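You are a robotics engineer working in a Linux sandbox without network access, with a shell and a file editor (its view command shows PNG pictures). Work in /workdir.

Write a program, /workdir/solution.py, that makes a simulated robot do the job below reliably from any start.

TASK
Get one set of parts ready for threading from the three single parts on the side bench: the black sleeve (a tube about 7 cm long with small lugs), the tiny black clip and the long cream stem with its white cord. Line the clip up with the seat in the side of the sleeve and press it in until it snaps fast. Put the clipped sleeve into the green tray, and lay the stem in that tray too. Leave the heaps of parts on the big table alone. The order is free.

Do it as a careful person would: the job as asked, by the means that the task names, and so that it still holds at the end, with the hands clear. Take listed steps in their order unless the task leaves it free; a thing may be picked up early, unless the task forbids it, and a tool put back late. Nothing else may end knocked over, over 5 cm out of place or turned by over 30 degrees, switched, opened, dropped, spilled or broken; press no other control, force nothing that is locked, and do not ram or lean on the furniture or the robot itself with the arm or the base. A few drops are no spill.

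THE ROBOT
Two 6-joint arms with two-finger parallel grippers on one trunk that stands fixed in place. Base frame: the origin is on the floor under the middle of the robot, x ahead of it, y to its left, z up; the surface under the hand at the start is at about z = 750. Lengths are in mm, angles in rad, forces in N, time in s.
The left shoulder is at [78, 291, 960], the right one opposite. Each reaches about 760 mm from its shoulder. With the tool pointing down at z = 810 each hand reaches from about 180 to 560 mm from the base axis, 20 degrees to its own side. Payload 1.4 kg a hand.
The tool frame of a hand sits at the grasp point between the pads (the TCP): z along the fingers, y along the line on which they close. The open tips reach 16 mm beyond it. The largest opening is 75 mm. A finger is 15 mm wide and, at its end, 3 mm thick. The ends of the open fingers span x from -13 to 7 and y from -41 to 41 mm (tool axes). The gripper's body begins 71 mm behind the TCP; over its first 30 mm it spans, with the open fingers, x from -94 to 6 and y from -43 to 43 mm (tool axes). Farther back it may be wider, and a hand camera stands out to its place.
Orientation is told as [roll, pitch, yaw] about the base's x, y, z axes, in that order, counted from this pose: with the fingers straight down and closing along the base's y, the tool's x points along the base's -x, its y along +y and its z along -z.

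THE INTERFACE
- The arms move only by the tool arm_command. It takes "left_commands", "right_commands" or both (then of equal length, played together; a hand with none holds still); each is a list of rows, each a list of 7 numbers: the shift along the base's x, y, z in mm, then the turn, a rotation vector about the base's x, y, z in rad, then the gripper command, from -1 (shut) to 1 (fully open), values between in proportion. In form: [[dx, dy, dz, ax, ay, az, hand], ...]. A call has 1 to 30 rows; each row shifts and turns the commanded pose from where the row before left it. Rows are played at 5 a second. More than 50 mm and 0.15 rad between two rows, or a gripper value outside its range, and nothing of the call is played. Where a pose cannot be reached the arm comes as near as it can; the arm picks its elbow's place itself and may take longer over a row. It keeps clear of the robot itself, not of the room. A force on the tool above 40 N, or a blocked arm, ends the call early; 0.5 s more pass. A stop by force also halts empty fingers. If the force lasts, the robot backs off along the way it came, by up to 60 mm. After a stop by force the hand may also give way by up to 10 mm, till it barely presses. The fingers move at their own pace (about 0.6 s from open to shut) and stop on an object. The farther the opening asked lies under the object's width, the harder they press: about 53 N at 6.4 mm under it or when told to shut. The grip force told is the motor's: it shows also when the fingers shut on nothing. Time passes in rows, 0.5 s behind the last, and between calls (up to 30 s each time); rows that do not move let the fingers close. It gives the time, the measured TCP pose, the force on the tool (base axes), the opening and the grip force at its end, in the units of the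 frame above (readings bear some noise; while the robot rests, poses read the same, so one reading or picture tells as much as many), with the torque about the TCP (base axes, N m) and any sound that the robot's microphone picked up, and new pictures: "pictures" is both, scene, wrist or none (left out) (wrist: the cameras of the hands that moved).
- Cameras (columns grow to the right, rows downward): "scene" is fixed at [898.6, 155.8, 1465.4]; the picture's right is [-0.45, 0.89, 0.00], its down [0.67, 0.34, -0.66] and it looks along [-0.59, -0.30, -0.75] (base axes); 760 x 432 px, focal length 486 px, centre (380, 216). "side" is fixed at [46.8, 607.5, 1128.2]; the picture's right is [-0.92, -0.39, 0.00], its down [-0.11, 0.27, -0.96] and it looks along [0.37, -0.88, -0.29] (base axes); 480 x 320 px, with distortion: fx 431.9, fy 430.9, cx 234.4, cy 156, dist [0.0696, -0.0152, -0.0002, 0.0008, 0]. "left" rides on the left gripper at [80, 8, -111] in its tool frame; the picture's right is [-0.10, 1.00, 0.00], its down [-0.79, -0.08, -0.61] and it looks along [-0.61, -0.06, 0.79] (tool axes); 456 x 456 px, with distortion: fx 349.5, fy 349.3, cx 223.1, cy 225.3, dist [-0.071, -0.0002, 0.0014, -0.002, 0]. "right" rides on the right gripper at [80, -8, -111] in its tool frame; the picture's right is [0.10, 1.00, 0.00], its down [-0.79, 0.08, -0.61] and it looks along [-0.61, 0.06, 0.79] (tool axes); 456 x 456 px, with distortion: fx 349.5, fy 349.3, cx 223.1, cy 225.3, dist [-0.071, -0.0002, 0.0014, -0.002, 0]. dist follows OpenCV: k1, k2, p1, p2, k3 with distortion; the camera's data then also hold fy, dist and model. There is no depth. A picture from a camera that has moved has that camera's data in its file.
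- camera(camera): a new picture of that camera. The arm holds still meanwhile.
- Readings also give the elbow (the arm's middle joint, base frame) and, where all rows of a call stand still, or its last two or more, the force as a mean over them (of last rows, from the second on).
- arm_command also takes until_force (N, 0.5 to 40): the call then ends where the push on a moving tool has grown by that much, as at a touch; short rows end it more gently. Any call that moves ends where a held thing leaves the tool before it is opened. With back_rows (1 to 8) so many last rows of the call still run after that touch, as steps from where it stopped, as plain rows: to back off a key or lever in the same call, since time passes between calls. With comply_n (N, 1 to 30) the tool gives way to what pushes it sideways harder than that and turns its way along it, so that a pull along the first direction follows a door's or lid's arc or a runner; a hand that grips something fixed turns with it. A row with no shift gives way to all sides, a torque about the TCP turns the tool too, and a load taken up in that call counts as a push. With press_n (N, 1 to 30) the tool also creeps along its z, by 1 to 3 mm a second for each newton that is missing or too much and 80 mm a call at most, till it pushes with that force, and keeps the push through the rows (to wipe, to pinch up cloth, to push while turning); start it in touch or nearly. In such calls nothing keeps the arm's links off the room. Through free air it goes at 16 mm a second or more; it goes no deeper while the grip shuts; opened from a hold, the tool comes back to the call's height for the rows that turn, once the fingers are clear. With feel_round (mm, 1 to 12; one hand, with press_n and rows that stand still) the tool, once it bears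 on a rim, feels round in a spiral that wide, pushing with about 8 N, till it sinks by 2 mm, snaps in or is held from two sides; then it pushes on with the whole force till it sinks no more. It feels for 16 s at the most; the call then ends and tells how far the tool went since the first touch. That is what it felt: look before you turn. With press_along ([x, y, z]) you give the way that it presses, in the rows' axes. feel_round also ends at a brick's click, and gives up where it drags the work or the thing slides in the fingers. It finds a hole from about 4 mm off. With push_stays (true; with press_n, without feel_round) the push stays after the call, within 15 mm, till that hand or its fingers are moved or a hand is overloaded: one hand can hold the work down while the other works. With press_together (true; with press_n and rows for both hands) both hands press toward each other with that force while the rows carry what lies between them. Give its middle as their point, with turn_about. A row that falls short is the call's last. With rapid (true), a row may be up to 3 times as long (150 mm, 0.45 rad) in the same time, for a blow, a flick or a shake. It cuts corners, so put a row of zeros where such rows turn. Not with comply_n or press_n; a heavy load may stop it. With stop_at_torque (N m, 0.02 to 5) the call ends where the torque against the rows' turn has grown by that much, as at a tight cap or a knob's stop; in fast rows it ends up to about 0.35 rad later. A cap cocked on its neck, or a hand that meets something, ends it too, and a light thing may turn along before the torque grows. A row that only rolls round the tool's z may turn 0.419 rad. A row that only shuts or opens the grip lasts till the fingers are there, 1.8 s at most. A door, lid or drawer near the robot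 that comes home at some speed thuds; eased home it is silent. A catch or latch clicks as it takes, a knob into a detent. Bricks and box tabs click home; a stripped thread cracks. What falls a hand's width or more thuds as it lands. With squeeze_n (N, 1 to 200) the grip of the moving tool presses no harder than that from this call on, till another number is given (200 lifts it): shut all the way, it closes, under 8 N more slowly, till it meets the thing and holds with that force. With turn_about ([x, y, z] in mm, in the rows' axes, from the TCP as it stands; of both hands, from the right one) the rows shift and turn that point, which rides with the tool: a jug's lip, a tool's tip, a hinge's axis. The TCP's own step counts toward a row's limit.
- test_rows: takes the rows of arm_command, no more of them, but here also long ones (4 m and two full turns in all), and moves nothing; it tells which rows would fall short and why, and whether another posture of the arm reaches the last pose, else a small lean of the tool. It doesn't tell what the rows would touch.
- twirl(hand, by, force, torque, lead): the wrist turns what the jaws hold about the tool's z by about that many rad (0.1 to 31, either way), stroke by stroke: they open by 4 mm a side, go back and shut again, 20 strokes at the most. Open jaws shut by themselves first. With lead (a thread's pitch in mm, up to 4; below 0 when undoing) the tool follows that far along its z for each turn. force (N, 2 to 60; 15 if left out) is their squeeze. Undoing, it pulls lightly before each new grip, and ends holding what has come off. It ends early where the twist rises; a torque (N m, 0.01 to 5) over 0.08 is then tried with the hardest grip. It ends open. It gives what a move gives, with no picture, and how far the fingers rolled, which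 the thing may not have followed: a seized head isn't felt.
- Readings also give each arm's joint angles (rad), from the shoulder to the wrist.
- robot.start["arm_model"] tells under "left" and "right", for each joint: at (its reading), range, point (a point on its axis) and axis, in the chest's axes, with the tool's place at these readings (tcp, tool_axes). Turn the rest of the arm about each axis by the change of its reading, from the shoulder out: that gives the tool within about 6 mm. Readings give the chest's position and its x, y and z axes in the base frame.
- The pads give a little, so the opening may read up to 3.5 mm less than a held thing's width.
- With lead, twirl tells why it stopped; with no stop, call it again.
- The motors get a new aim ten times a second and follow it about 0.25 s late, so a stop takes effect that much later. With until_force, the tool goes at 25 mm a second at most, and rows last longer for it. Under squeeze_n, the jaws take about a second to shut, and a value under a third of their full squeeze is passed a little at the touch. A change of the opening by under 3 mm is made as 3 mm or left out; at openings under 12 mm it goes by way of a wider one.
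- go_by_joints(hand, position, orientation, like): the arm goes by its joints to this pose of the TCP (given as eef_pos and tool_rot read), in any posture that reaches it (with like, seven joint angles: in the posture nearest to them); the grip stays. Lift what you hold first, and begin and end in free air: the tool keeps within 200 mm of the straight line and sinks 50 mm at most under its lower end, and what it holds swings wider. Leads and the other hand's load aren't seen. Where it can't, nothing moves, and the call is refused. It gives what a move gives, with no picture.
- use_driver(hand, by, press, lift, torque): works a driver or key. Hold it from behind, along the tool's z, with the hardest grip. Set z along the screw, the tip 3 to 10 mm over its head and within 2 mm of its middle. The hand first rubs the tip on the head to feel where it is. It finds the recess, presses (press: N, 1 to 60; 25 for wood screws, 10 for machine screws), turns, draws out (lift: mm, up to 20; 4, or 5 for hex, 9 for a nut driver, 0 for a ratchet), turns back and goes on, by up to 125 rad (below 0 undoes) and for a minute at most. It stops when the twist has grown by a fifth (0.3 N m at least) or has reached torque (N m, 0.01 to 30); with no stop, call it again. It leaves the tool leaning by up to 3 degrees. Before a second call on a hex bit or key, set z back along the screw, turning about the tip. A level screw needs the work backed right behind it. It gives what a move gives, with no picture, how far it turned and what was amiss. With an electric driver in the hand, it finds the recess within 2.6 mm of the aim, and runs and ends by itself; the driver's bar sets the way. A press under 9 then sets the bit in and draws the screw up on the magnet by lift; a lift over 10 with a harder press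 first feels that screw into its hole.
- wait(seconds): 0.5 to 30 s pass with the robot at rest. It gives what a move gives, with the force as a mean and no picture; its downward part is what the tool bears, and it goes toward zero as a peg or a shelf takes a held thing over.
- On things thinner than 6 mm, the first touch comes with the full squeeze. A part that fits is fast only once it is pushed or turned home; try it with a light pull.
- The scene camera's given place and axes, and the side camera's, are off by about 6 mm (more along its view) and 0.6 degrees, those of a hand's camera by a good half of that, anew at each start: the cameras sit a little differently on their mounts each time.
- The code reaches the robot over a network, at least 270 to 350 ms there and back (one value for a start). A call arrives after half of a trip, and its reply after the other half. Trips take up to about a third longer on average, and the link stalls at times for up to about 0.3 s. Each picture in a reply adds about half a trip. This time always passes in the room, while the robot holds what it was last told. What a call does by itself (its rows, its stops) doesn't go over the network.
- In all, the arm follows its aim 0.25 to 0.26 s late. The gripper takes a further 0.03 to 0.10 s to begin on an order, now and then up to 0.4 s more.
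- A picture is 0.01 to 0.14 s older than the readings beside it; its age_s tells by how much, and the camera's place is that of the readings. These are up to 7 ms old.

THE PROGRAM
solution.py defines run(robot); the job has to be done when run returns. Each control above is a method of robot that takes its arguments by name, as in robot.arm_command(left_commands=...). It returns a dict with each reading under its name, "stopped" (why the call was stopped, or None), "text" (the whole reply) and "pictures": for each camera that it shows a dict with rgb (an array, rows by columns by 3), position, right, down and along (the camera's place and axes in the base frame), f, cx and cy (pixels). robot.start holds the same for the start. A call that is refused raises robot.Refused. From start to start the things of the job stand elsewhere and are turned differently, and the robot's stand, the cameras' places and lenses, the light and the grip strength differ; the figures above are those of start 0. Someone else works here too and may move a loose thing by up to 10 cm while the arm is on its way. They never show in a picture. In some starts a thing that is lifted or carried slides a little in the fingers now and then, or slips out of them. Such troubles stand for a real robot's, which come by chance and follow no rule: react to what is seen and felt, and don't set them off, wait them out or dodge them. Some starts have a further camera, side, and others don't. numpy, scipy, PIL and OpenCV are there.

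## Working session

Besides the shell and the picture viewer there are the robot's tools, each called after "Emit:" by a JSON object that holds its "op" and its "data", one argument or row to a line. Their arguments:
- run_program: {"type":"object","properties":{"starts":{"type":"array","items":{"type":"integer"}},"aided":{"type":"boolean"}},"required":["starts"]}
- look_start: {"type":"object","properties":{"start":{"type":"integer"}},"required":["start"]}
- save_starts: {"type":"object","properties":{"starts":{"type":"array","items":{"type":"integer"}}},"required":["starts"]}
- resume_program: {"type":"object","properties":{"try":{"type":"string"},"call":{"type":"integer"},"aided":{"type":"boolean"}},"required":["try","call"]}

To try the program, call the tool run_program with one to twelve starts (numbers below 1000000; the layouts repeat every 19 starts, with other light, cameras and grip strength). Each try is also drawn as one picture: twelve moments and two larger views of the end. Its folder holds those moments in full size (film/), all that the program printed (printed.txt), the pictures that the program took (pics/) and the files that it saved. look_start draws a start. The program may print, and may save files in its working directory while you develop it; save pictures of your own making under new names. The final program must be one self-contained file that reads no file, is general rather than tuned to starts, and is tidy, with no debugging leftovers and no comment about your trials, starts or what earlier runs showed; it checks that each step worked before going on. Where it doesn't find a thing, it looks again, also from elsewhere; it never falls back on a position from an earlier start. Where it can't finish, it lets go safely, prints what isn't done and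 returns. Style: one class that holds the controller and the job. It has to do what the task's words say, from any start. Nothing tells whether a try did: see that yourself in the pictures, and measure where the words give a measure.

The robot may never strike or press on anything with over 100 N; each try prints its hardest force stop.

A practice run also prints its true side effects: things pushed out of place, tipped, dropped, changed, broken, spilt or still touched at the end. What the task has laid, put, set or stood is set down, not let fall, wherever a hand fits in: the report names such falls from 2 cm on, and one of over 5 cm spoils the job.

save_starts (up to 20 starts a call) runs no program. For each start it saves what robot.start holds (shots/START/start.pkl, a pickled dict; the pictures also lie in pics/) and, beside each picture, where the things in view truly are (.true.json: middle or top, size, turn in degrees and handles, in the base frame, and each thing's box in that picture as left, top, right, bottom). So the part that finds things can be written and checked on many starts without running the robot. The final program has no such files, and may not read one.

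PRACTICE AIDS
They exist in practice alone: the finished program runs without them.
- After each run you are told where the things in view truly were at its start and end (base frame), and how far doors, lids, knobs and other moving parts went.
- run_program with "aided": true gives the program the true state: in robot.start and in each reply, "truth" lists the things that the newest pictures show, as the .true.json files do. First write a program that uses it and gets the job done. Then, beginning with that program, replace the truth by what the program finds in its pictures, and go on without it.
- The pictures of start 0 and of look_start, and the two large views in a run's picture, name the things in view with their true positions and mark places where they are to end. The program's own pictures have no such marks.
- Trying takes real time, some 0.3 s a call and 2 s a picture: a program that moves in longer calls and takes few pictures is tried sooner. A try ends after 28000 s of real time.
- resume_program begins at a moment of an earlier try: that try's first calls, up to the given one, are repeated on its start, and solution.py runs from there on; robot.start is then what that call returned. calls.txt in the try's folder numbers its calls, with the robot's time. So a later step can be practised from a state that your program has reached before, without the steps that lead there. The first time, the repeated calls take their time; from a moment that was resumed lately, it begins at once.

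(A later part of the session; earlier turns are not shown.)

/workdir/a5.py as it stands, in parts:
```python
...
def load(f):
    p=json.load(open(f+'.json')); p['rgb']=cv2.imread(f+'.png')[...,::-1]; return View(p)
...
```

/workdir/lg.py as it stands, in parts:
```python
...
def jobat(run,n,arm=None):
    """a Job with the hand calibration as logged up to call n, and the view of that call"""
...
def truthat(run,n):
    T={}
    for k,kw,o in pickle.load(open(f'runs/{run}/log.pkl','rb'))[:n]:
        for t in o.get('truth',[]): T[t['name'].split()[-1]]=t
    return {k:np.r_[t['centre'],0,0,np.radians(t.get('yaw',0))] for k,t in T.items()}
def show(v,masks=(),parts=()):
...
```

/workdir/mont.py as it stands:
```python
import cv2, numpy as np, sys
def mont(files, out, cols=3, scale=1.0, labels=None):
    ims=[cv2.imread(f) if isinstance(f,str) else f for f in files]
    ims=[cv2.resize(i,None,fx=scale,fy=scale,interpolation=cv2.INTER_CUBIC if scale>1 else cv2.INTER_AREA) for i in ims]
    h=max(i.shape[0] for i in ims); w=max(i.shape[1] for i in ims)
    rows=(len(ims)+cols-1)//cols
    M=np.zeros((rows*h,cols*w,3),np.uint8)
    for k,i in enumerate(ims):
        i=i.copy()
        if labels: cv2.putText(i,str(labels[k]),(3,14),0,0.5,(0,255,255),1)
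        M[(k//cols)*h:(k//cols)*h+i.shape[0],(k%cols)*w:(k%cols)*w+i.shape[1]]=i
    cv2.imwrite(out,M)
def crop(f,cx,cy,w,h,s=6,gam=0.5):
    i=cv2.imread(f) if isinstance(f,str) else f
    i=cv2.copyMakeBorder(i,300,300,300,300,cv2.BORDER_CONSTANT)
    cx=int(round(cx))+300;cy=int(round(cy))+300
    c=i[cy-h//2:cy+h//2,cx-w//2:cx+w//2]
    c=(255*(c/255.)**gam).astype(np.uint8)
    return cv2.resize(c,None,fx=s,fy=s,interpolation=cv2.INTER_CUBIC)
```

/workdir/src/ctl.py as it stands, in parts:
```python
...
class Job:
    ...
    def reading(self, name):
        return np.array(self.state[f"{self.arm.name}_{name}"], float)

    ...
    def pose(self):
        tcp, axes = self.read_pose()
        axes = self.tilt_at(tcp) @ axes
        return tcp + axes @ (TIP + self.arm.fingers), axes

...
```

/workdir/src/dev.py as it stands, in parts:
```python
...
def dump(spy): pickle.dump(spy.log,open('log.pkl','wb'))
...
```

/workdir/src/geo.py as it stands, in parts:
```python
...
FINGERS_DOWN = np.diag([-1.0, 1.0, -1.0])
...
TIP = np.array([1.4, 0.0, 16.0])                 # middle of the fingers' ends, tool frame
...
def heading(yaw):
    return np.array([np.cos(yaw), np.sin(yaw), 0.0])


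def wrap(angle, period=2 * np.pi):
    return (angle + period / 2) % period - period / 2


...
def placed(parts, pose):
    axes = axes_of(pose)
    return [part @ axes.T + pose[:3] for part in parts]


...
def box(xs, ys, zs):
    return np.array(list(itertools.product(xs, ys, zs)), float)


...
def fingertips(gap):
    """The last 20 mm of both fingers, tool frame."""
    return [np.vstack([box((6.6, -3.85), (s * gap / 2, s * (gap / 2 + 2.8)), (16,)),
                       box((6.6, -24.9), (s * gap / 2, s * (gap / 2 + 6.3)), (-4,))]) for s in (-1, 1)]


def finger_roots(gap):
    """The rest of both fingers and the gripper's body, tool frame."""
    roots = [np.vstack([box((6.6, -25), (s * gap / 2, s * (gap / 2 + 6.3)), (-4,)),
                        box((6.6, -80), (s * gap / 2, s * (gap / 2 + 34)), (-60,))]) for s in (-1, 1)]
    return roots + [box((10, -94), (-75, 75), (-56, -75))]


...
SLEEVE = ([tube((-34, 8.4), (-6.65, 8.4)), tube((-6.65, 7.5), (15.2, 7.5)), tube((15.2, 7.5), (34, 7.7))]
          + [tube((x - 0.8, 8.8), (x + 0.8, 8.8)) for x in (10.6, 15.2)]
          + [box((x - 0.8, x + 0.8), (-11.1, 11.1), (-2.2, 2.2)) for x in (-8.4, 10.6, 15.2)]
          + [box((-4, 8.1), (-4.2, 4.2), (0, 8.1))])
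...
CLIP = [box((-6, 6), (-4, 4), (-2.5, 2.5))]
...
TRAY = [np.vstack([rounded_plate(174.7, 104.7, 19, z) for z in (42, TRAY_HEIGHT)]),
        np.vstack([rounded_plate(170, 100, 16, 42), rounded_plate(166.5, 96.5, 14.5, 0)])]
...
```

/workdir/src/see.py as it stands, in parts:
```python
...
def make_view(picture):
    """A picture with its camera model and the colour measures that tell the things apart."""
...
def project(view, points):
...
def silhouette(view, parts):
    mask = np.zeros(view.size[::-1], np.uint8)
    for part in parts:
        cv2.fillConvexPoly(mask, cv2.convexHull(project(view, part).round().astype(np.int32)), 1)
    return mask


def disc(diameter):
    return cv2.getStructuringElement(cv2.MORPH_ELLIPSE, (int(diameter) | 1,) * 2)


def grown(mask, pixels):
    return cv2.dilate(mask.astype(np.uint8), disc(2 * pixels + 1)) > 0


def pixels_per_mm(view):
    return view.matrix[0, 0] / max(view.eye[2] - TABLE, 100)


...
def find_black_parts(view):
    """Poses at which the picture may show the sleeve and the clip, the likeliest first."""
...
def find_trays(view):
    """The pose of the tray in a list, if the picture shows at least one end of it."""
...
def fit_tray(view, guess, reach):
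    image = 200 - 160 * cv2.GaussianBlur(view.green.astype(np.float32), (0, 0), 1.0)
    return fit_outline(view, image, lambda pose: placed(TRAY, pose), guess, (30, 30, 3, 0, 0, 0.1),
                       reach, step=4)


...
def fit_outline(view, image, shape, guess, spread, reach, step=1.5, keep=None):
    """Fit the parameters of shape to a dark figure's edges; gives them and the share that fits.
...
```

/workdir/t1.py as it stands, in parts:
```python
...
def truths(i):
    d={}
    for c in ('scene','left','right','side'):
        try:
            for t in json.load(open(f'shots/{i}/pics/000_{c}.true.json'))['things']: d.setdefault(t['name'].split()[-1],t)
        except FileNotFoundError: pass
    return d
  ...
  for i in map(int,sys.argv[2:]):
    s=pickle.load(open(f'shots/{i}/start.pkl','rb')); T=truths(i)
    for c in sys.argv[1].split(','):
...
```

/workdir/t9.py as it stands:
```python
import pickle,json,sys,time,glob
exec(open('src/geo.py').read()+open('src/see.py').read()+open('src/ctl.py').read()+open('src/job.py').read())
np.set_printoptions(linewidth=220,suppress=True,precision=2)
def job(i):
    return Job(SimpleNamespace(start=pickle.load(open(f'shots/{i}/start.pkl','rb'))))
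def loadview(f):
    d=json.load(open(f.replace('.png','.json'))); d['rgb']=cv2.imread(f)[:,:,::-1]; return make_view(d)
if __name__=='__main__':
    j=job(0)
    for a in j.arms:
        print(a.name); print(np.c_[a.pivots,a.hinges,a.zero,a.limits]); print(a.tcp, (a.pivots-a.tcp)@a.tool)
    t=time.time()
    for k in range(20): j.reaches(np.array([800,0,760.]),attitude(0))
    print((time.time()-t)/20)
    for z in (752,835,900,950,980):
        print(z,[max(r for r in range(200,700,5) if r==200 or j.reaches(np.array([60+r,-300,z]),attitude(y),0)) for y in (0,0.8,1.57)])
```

View /workdir/v/a.png

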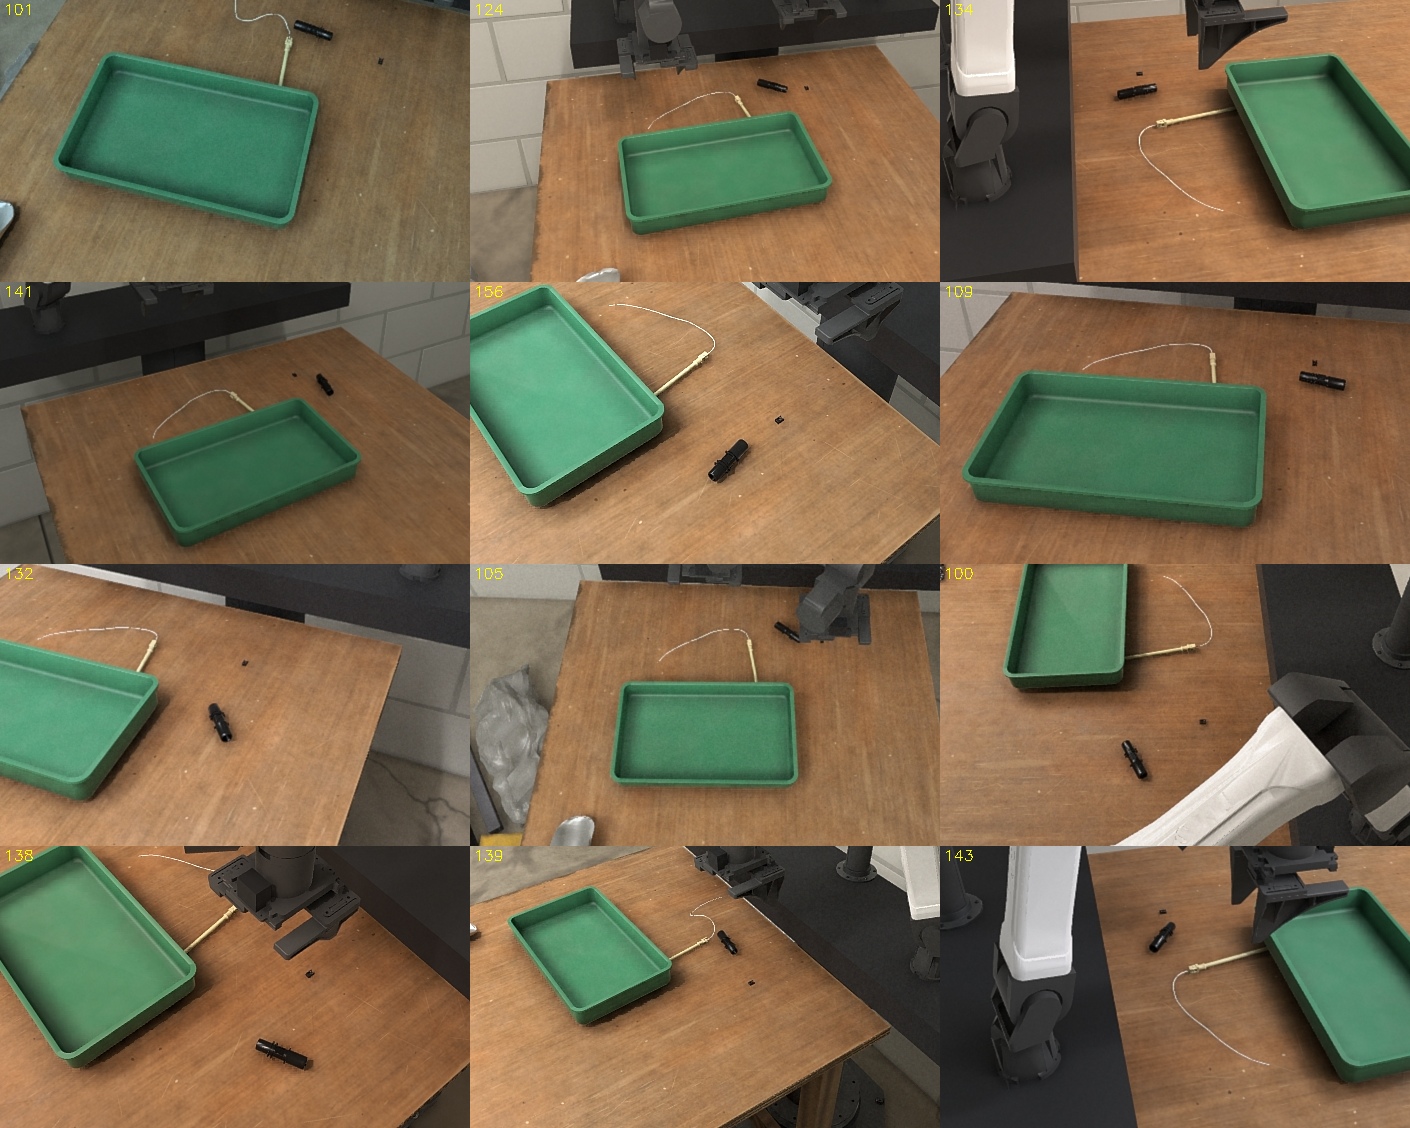

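```bash
cd /workdir
cat > mkset.py <<'EOF'
"""collect wrist views with the sleeve / clip fits from runs"""
from lg import *
import re,os
S=[]
for d in sorted(sum((glob.glob(f'runs/{r}_start*') for r in sys.argv[1:]),[])):
    run=d[5:]; seen=set(); cnt=collections.Counter()
    for l in open(d+'/more.txt'):
        m=re.match(r'\[(\d+)\] (\w) (recognise|track) (sleeve|clip) \[(.*?)\] \[(.*?)\] (\S+)',l)
        if m and (m[1],m[4]) not in seen:
            seen.add((m[1],m[4])); cnt[m[3],m[4]]+=1
            if m[3]=='track' and cnt[m[3],m[4]]%3!=1: continue
            n=int(m[1]); j,v=jobat(run,n); p=np.r_[np.array(m[5].split(),float),np.radians(np.array(m[6].split(),float))]
            S.append((run,n,m[3],m[4],p,float(m[7]),truthat(run,n)[m[4]]))
pickle.dump(S,open('set.pkl','wb')); print(len(S),collections.Counter(s[2:4] for s in S))
EOF
time python3 mkset.py 033 035 037
cat > t14.py <<'EOF'
from lg import *
from multiprocessing import Pool
S=[s for s in pickle.load(open('set.pkl','rb')) if s[3]=='sleeve']
def fit(v,img,g,reach):
    return fit_outline(v,img,lambda p:placed(SLEEVE,p),g,(10,10,3,0.05,0,0.2),reach)
def variants(v):
    r,g,b=v.rgb.transpose(2,0,1)
    k=np.median((v.warm/np.maximum(v.orange,1))[v.wood])
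    return dict(warm=v.warm,orange=k*v.orange,mn=np.minimum(v.warm,1.3*k*v.orange))
def one(s):
    run,n,kind,_,p,sc,T=s; j,v=jobat(run,n); I=variants(v); rng=np.random.default_rng(n)
    G=find_black_parts(v)['sleeve']; p=p.copy(); p[5]=p[5]+np.round(wrap(T[5]-p[5])/np.pi)*np.pi
    c=[p]+[np.r_[g[:5],p[5]+wrap(g[5]-p[5],np.pi)] for g in G[:1]]
    ref,rs=max((fit(v,v.warm,fit(v,I['mn'],g,r)[0],3) for g in c for r in (5,16)),key=lambda f:f[1])
    out={}
    for t in range(3):
        g=ref+np.r_[rng.normal(0,2.5,2),rng.normal(0,1),0,0,rng.normal(0,0.05)]
        for name,f in dict(warm16=lambda:fit(v,v.warm,g,16),warm8=lambda:fit(v,v.warm,g,8),
            or16=lambda:fit(v,v.warm,fit(v,I['orange'],g,16)[0],3),mn16=lambda:fit(v,v.warm,fit(v,I['mn'],g,16)[0],3),
            or8=lambda:fit(v,v.warm,fit(v,I['orange'],g,8)[0],3),mnonly=lambda:fit(v,I['mn'],g,16),oronly=lambda:fit(v,I['orange'],g,16)).items():
            q,sq=f(); e=np.abs(project(v,placed([np.array([[-30,0,0],[30,0,0.]])],q)[0])-project(v,placed([np.array([[-30,0,0],[30,0,0.]])],ref)[0])).max()
            out.setdefault(name,[]).append((e,sq,q[2]-ref[2]))
    return run,n,rs,bool(G),out
if __name__=='__main__':
    R=Pool(2).map(one,S); print(len(R),'ref scores',np.percentile([r[2] for r in R],[0,5,25,50]),'no guess',[(r[0],r[1]) for r in R if not r[3]][:20])
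    for name in R[0][4]:
        A=np.array([x for r in R for x in r[4][name]]); ok=A[:,0]<2
        print(name,'bad',(~ok).sum(),'of',len(A),'score ok',np.percentile(A[ok,1],[0,5,50]),'score bad max',np.sort(A[~ok,1])[-4:],'dz',A[ok,2].mean().round(2),A[ok,2].std().round(2),'e',A[ok,0].mean().round(2))
EOF
time OMP_NUM_THREADS=1 python3 t14.py
```

```text
187 Counter({('track', 'sleeve'): 68, ('recognise', 'sleeve'): 59, ('recognise', 'clip'): 35, ('track', 'clip'): 25})
127 ref scores [0.22 0.7  0.79 0.84] no guess [('033_start8', 158), ('035_start11', 100), ('037_start12', 113), ('037_start16', 58), ('037_start16', 141), ('037_start6', 190), ('037_start9', 100), ('037_start9', 113)]
warm16 bad 22 of 381 score ok [0.26 0.7  0.84] score bad max [0.44 0.45 0.86 0.86] dz -0.02 0.14 e 0.04
warm8 bad 61 of 381 score ok [0.21 0.7  0.84] score bad max [0.52 0.52 0.54 0.57] dz -0.02 0.16 e 0.04
or16 bad 6 of 381 score ok [0.25 0.7  0.84] score bad max [0.29 0.85 0.85 0.86] dz -0.04 0.18 e 0.04
mn16 bad 6 of 381 score ok [0.25 0.7  0.84] score bad max [0.32 0.86 0.86 0.86] dz -0.02 0.13 e 0.03
or8 bad 49 of 381 score ok [0.67 0.7  0.84] score bad max [0.5  0.51 0.53 0.63] dz -0.03 0.08 e 0.04
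mnonly bad 6 of 381 score ok [0.26 0.7  0.84] score bad max [0.3  0.86 0.86 0.86] dz -0.04 0.14 e 0.05
oronly bad 6 of 381 score ok [0.25 0.69 0.82] score bad max [0.29 0.85 0.85 0.86] dz -0.39 0.39 e 0.29
real	0m6.840s
user	0m6.325s
sys	0m0.308s

real	2m8.525s
user	4m10.236s
sys	0m0.538s
```

```bash
cd /workdir && cat > t15.py <<'EOF'
from lg import *
from multiprocessing import Pool
import re
S=[s for s in pickle.load(open('set.pkl','rb')) if s[3]=='clip']
def fit(v,img,g,reach):
    return fit_outline(v,img,lambda p:placed(CLIP,p),g,(10,10,0,0,0,0.2),reach)
def one(s):
    run,n,kind,_,p,sc,T=s; j,v=jobat(run,n); k=np.median((v.warm/np.maximum(v.orange,1))[v.wood]); mn=np.minimum(v.warm,1.3*k*v.orange)
    G=[g for g in find_black_parts(v)['clip']]
    a,b=fit(v,v.warm,p,5),fit(v,mn,p,5)
    return f"{run} {n} {kind} guesses {[int(np.linalg.norm(g[:2]-p[:2])) for g in G]} warm {a[1]:.2f} mn {b[1]:.2f} d{(b[0]-a[0])[:2]} dyaw {np.degrees(b[0][5]-a[0][5]):.1f}",a[1],b[1],(b[0]-a[0])[:2]
def fingers(x):
    run,n=x; out=f'{run} {n}'
    log=pickle.load(open(f'runs/{run}/log.pkl','rb')); ns=[k+1 for k in range(n) if log[k][0]=='camera'][-3:]
    res={}
    for m in ns:
        j,v=jobat(run,m); here,now=j.pose(); shape=fingertips(j.reading('finger_gap')); v.hidden=[]
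        for name,img in dict(warm=v.warm,mx=v.rgb.max(2),sat=1.3*v.rgb.max(2)-0.6*v.rgb.min(2)).items():
            res.setdefault(name,[]).append(fit_outline(v,img,lambda x:[(p-TIP+x)@now.T+here for p in shape],np.zeros(3),(3,3,3),16,keep=near_tips))
    return out,res
if __name__=='__main__':
    R=Pool(2).map(one,S)
    for r in R:
        if min(r[1:3])<0.55 or abs(r[3]).max()>0.2: print(r[0])
    print(np.percentile([r[1:3] for r in R],[0,10,50],axis=0))
    X=[(d[5:],int(m[1])) for d in sorted(glob.glob('runs/03[57]_start*')) for l in open(d+'/more.txt') if (m:=re.match(r'\[(\d+)\] \w hand',l))]
    R=Pool(2).map(fingers,X)
    for name in R[0][1]:
        sc=np.array([[f[1] for f in r[name]] for o,r in R]); off=np.array([[f[0] for f in r[name]] for o,r in R]); dev=abs(off-np.median(off,1)[:,None]).max(2)
        print(name,np.percentile(sc,[0,5,10,50]),'dev>1.5',(dev>1.5).sum(),'of',dev.size,'their scores',np.sort(sc[dev>1.5])[-8:], 'mean off',np.median(off,1).mean(0))
EOF
time OMP_NUM_THREADS=1 python3 t15.py
```

```text
033_start7 117 track guesses [0] warm 0.44 mn 0.44 d[-0. -0.] dyaw -0.0
035_start0 101 recognise guesses [0] warm 0.85 mn 0.48 d[-0.19  0.2 ] dyaw -2.3
035_start0 104 track guesses [0] warm 0.67 mn 0.54 d[0.05 0.22] dyaw -0.5
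035_start0 117 track guesses [1] warm 0.40 mn 0.32 d[-0.01 -0.71] dyaw -6.8
035_start11 107 recognise guesses [0] warm 0.90 mn 0.87 d[-0.01 -0.2 ] dyaw -0.8
035_start11 123 track guesses [3] warm 0.46 mn 0.42 d[-0.03  0.  ] dyaw -0.1
035_start15 104 recognise guesses [0] warm 0.62 mn 0.53 d[-0.67  0.08] dyaw -0.7
035_start2 103 recognise guesses [0] warm 0.67 mn 0.49 d[-0.17 -0.35] dyaw 0.7
035_start2 106 track guesses [0] warm 0.50 mn 0.51 d[-0.07 -0.03] dyaw -0.3
035_start8 113 recognise guesses [0] warm 0.49 mn 0.51 d[-0.07  0.77] dyaw 0.8
035_start8 116 recognise guesses [0] warm 0.68 mn 0.54 d[-0.57 -0.24] dyaw -6.1
035_start8 119 track guesses [0, 59] warm 0.66 mn 0.55 d[-0.02  0.06] dyaw -1.1
037_start10 300 recognise guesses [0] warm 0.53 mn 0.53 d[-0.  0.] dyaw -0.0
037_start12 138 recognise guesses [0] warm 0.58 mn 0.52 d[-0.23 -1.  ] dyaw -1.9
037_start12 141 track guesses [0] warm 0.49 mn 0.39 d[-0.31 -0.1 ] dyaw -2.1
037_start13 105 track guesses [0, 93] warm 0.57 mn 0.53 d[-0.01  0.02] dyaw 0.1
037_start14 102 recognise guesses [0] warm 0.55 mn 0.55 d[-0.  0.] dyaw 0.0
037_start14 105 recognise guesses [0] warm 0.71 mn 0.52 d[-0.51 -0.01] dyaw -0.1
037_start14 108 track guesses [0] warm 0.59 mn 0.53 d[0.02 0.07] dyaw -0.0
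037_start16 70 recognise guesses [] warm 0.02 mn 0.02 d[0. 0.] dyaw 0.0
037_start16 96 recognise guesses [0] warm 0.85 mn 0.70 d[-0.04 -0.21] dyaw -2.2
037_start18 98 recognise guesses [0] warm 0.65 mn 0.59 d[-0.03 -0.33] dyaw 4.4
037_start18 102 recognise guesses [0, 119] warm 0.71 mn 0.59 d[-0.12 -0.48] dyaw 3.3
037_start18 105 track guesses [0] warm 0.55 mn 0.50 d[-0.05  0.08] dyaw -0.1
037_start18 118 track guesses [1] warm 0.47 mn 0.45 d[-0.03  0.01] dyaw 0.0
037_start6 125 recognise guesses [0] warm 0.56 mn 0.56 d[-0.32  0.01] dyaw 0.7
037_start6 129 recognise guesses [0] warm 0.51 mn 0.52 d[ 0.33 -0.91] dyaw -0.2
037_start6 132 track guesses [0] warm 0.62 mn 0.51 d[-0.17  0.37] dyaw 0.9
037_start6 145 track guesses [1] warm 0.30 mn 0.42 d[-0.04  0.27] dyaw -1.2
037_start6 154 track guesses [2] warm 0.32 mn 0.35 d[-0.03  0.03] dyaw -0.2
037_start9 61 recognise guesses [0] warm 0.47 mn 0.47 d[-0.  0.] dyaw 0.0
037_start9 67 recognise guesses [1] warm 0.50 mn 0.54 d[ 0.47 -0.72] dyaw 0.3
037_start9 70 track guesses [0] warm 0.71 mn 0.57 d[-0.28  0.65] dyaw 7.6
[[0.02 0.02]
 [0.47 0.44]
 [0.61 0.56]]
warm [0.52 0.71 0.78 0.93] dev>1.5 4 of 147 their scores [0.55 0.6  0.92 0.94] mean off [-0.6  -0.64 -0.57]
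mx [0.52 0.7  0.85 0.93] dev>1.5 5 of 147 their scores [0.53 0.55 0.61 0.93 0.94] mean off [-0.6  -0.64 -0.58]
sat [0.53 0.73 0.85 0.93] dev>1.5 4 of 147 their scores [0.55 0.6  0.92 0.94] mean off [-0.6  -0.64 -0.58]
real	0m10.936s
user	0m18.833s
sys	0m0.580s
```

```bash
cd /workdir && cat > t12.py <<'EOF'
from lg import *
from mont import crop
from t1 import truths
ims=[]
vs=[(make_view(pickle.load(open(f'shots/{i}/start.pkl','rb'))['pictures']['scene']),np.array(truths(i)['stem']['centre'])-50*heading(np.radians(truths(i)['stem']['yaw']))) for i in (16,101,124,134,141,156)]
for v,c in vs:
    scale=pixels_per_mm(v); c=project(v,c)[0]
    yellow = cv2.GaussianBlur(v.yellow, (0, 0), max(0.5, scale))
    excess = cv2.morphologyEx(yellow, cv2.MORPH_TOPHAT, disc(22 * scale))
    lg=np.log(cv2.GaussianBlur(v.rgb[...,1],(0,0),max(0.5,1.2*scale))+8); br=cv2.morphologyEx(lg, cv2.MORPH_TOPHAT, disc(22 * scale))
    g=lambda a,k:crop((a*k).clip(0,255).astype(np.uint8)[...,None].repeat(3,2),*c,90,90,3,1)
    ims.append([crop(v.rgb[...,::-1].astype(np.uint8),*c,90,90,3,1),g(excess,1500),g(br,400)])
mont([r[k] for k in range(3) for r in ims],'v/a.png',6,0.9)
for i in (109,132):
    v=make_view(pickle.load(open(f'shots/{i}/start.pkl','rb'))['pictures']['scene']); T=truths(i)['tray']
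    g=np.r_[T['centre'][:2],752,0,0,np.radians(T['yaw']+90)]; p,s=fit_tray(v,g,25); print(p-g,s); m=silhouette(v,placed(TRAY,p))>0; print((m&v.green).sum()/(m|v.green).sum())
EOF
python3 t12.py
```

```text
[-4. -1.  8.  0.  0.  0.] 0.6732673048973083
0.9845242444804009
[-0. -5.  7.  0.  0. -0.] 0.6647399067878723
0.9858222430281549
```

View /workdir/v/a.png

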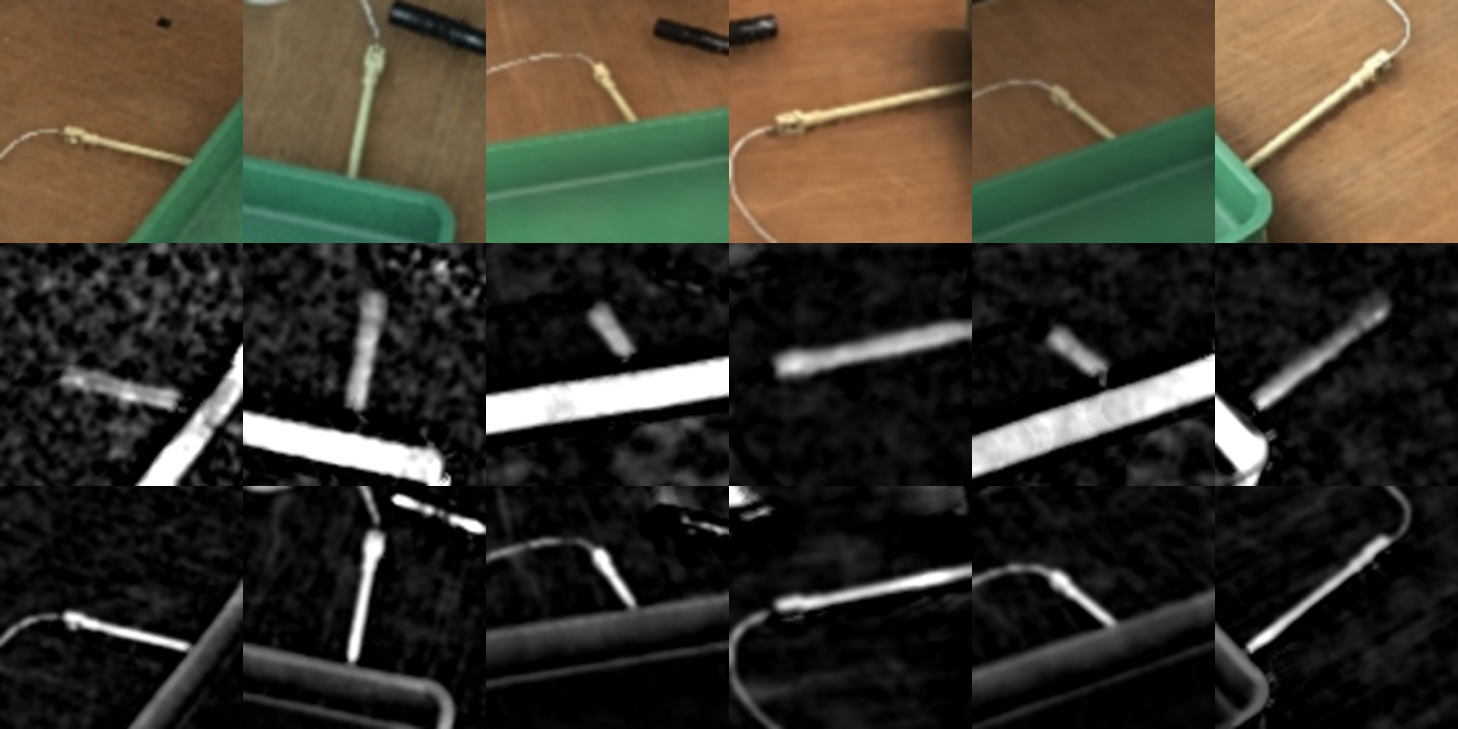

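```bash
cd /workdir && cat > t12.py <<'EOF'
from lg import *
from t1 import truths
R=[]
for d in sorted(glob.glob('shots/*')):
    i=int(d[6:]); s=pickle.load(open(d+'/start.pkl','rb')); T=truths(i)
    for c in ('scene','left','right'):
        v=make_view(s['pictures'][c]); L=np.log(cv2.GaussianBlur(v.rgb,(0,0),0.8)+8); rg=L[...,0]-L[...,1]; gb=L[...,1]-L[...,2]
        tray=np.r_[T['tray']['centre'][:2],750,0,0,np.radians(T['tray']['yaw']+90)]
        tm=silhouette(v,placed(TRAY,tray))>0
        tab=silhouette(v,[box((230,600),(-300,250),(750,))])>0
        hid=np.zeros_like(tm)
        if c!='scene':
            p=np.array(s[c+'_eef_pos']); Rm=Rotation.from_euler('xyz',s[c+'_tool_rot']).as_matrix()@FINGERS_DOWN
            hid=silhouette(v,[f@Rm.T+p for f in fingertips(75)+finger_roots(75)])>0
        w=tab&~grown(tm,15)&~grown(hid,10); t=~grown(~tm,15)&~grown(hid,10); h=~grown(~hid,15); h[310:]=False
        f=lambda m,a,q:np.percentile(a[m],q) if m.sum()>300 else np.nan
        R.append((c!='scene',f(w,rg,50),f(w,gb,50),f(w,rg,25),f(w,gb,25),f(t,rg,50),f(t,gb,50),f(t,rg,80),f(t,gb,20),f(h,rg,50),f(h,gb,50)))
R=np.array(R)
print('      wood rg gb (25%) | tray rg gb (80,20) | finger rg gb')
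for k in (0,1): print(np.nanpercentile(R[R[:,0]==k,1:],[0,5,50,95,100],axis=0))
import inspect
for i in (109,132):
    v=make_view(pickle.load(open(f'shots/{i}/start.pkl','rb'))['pictures']['scene']); T=truths(i)['tray']
    of=fit_tray
    def ft(v,g,r):
        o=of(v,g,r); print(i,g,o,T['centre']); return o
    import t9; t9.fit_tray=ft; print(t9.find_trays(v)); t9.fit_tray=of
EOF
python3 t12.py 2>&1 | grep -v Warn
```

```text
  return fnb._ureduce(a,
      wood rg gb (25%) | tray rg gb (80,20) | finger rg gb
[[ 0.  0.  0.  0. -1.  0. -1.  0. nan nan]
 [ 0.  0.  0.  0. -1.  0. -1.  0. nan nan]
 [ 0.  0.  0.  0. -1.  0. -0.  0. nan nan]
 [ 0.  0.  0.  0. -0.  0. -0.  0. nan nan]
 [ 0.  0.  0.  0. -0.  0. -0.  0. nan nan]]
[[ 0.  0.  0.  0. -1.  0. -1.  0. -0. -0.]
 [ 0.  0.  0.  0. -1.  0. -0.  0.  0.  0.]
 [ 0.  0.  0.  0. -0.  0. -0.  0.  0.  0.]
 [ 0.  0.  0.  0. -0.  0. -0.  0.  0.  0.]
 [ 0.  0.  0.  0. -0.  0.  0.  0.  0.  0.]]
[]
[]
```

```bash
cd /workdir && sed -i 's/^R=\[\]/np.set_printoptions(precision=2); R=[]/' t12.py && python3 t12.py 2>&1 | grep -v Warn; python3 - <<'EOF'
from lg import *
ims=[]
for i in (109,132):
    v=make_view(pickle.load(open(f'shots/{i}/start.pkl','rb'))['pictures']['scene']); ims.append(show(v,[cv2.morphologyEx(v.green.astype(np.uint8), cv2.MORPH_OPEN, disc(5))])); print(v.eye)
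mont(ims,'v/a.png',2)
EOF
```

```text
  return fnb._ureduce(a,
      wood rg gb (25%) | tray rg gb (80,20) | finger rg gb
[[ 0.15  0.28  0.13  0.25 -0.68  0.19 -0.64  0.18   nan   nan]
 [ 0.27  0.31  0.25  0.29 -0.58  0.23 -0.55  0.21   nan   nan]
 [ 0.32  0.36  0.3   0.35 -0.51  0.29 -0.48  0.28   nan   nan]
 [ 0.37  0.42  0.36  0.4  -0.41  0.35 -0.37  0.34   nan   nan]
 [ 0.39  0.43  0.38  0.41 -0.4   0.36 -0.35  0.35   nan   nan]]
[[ 0.11  0.12  0.1   0.11 -0.55  0.08 -0.52  0.07 -0.05 -0.01]
 [ 0.22  0.23  0.19  0.2  -0.5   0.12 -0.41  0.11  0.01  0.03]
 [ 0.29  0.33  0.26  0.29 -0.28  0.2  -0.25  0.18  0.07  0.1 ]
 [ 0.34  0.39  0.32  0.36 -0.21  0.33 -0.14  0.29  0.12  0.16]
 [ 0.39  0.42  0.36  0.38 -0.19  0.41  0.21  0.34  0.17  0.2 ]]
[]
[]
[1062.5   -0.6 1308.1]
[ 992.6  366.  1357.6]
```

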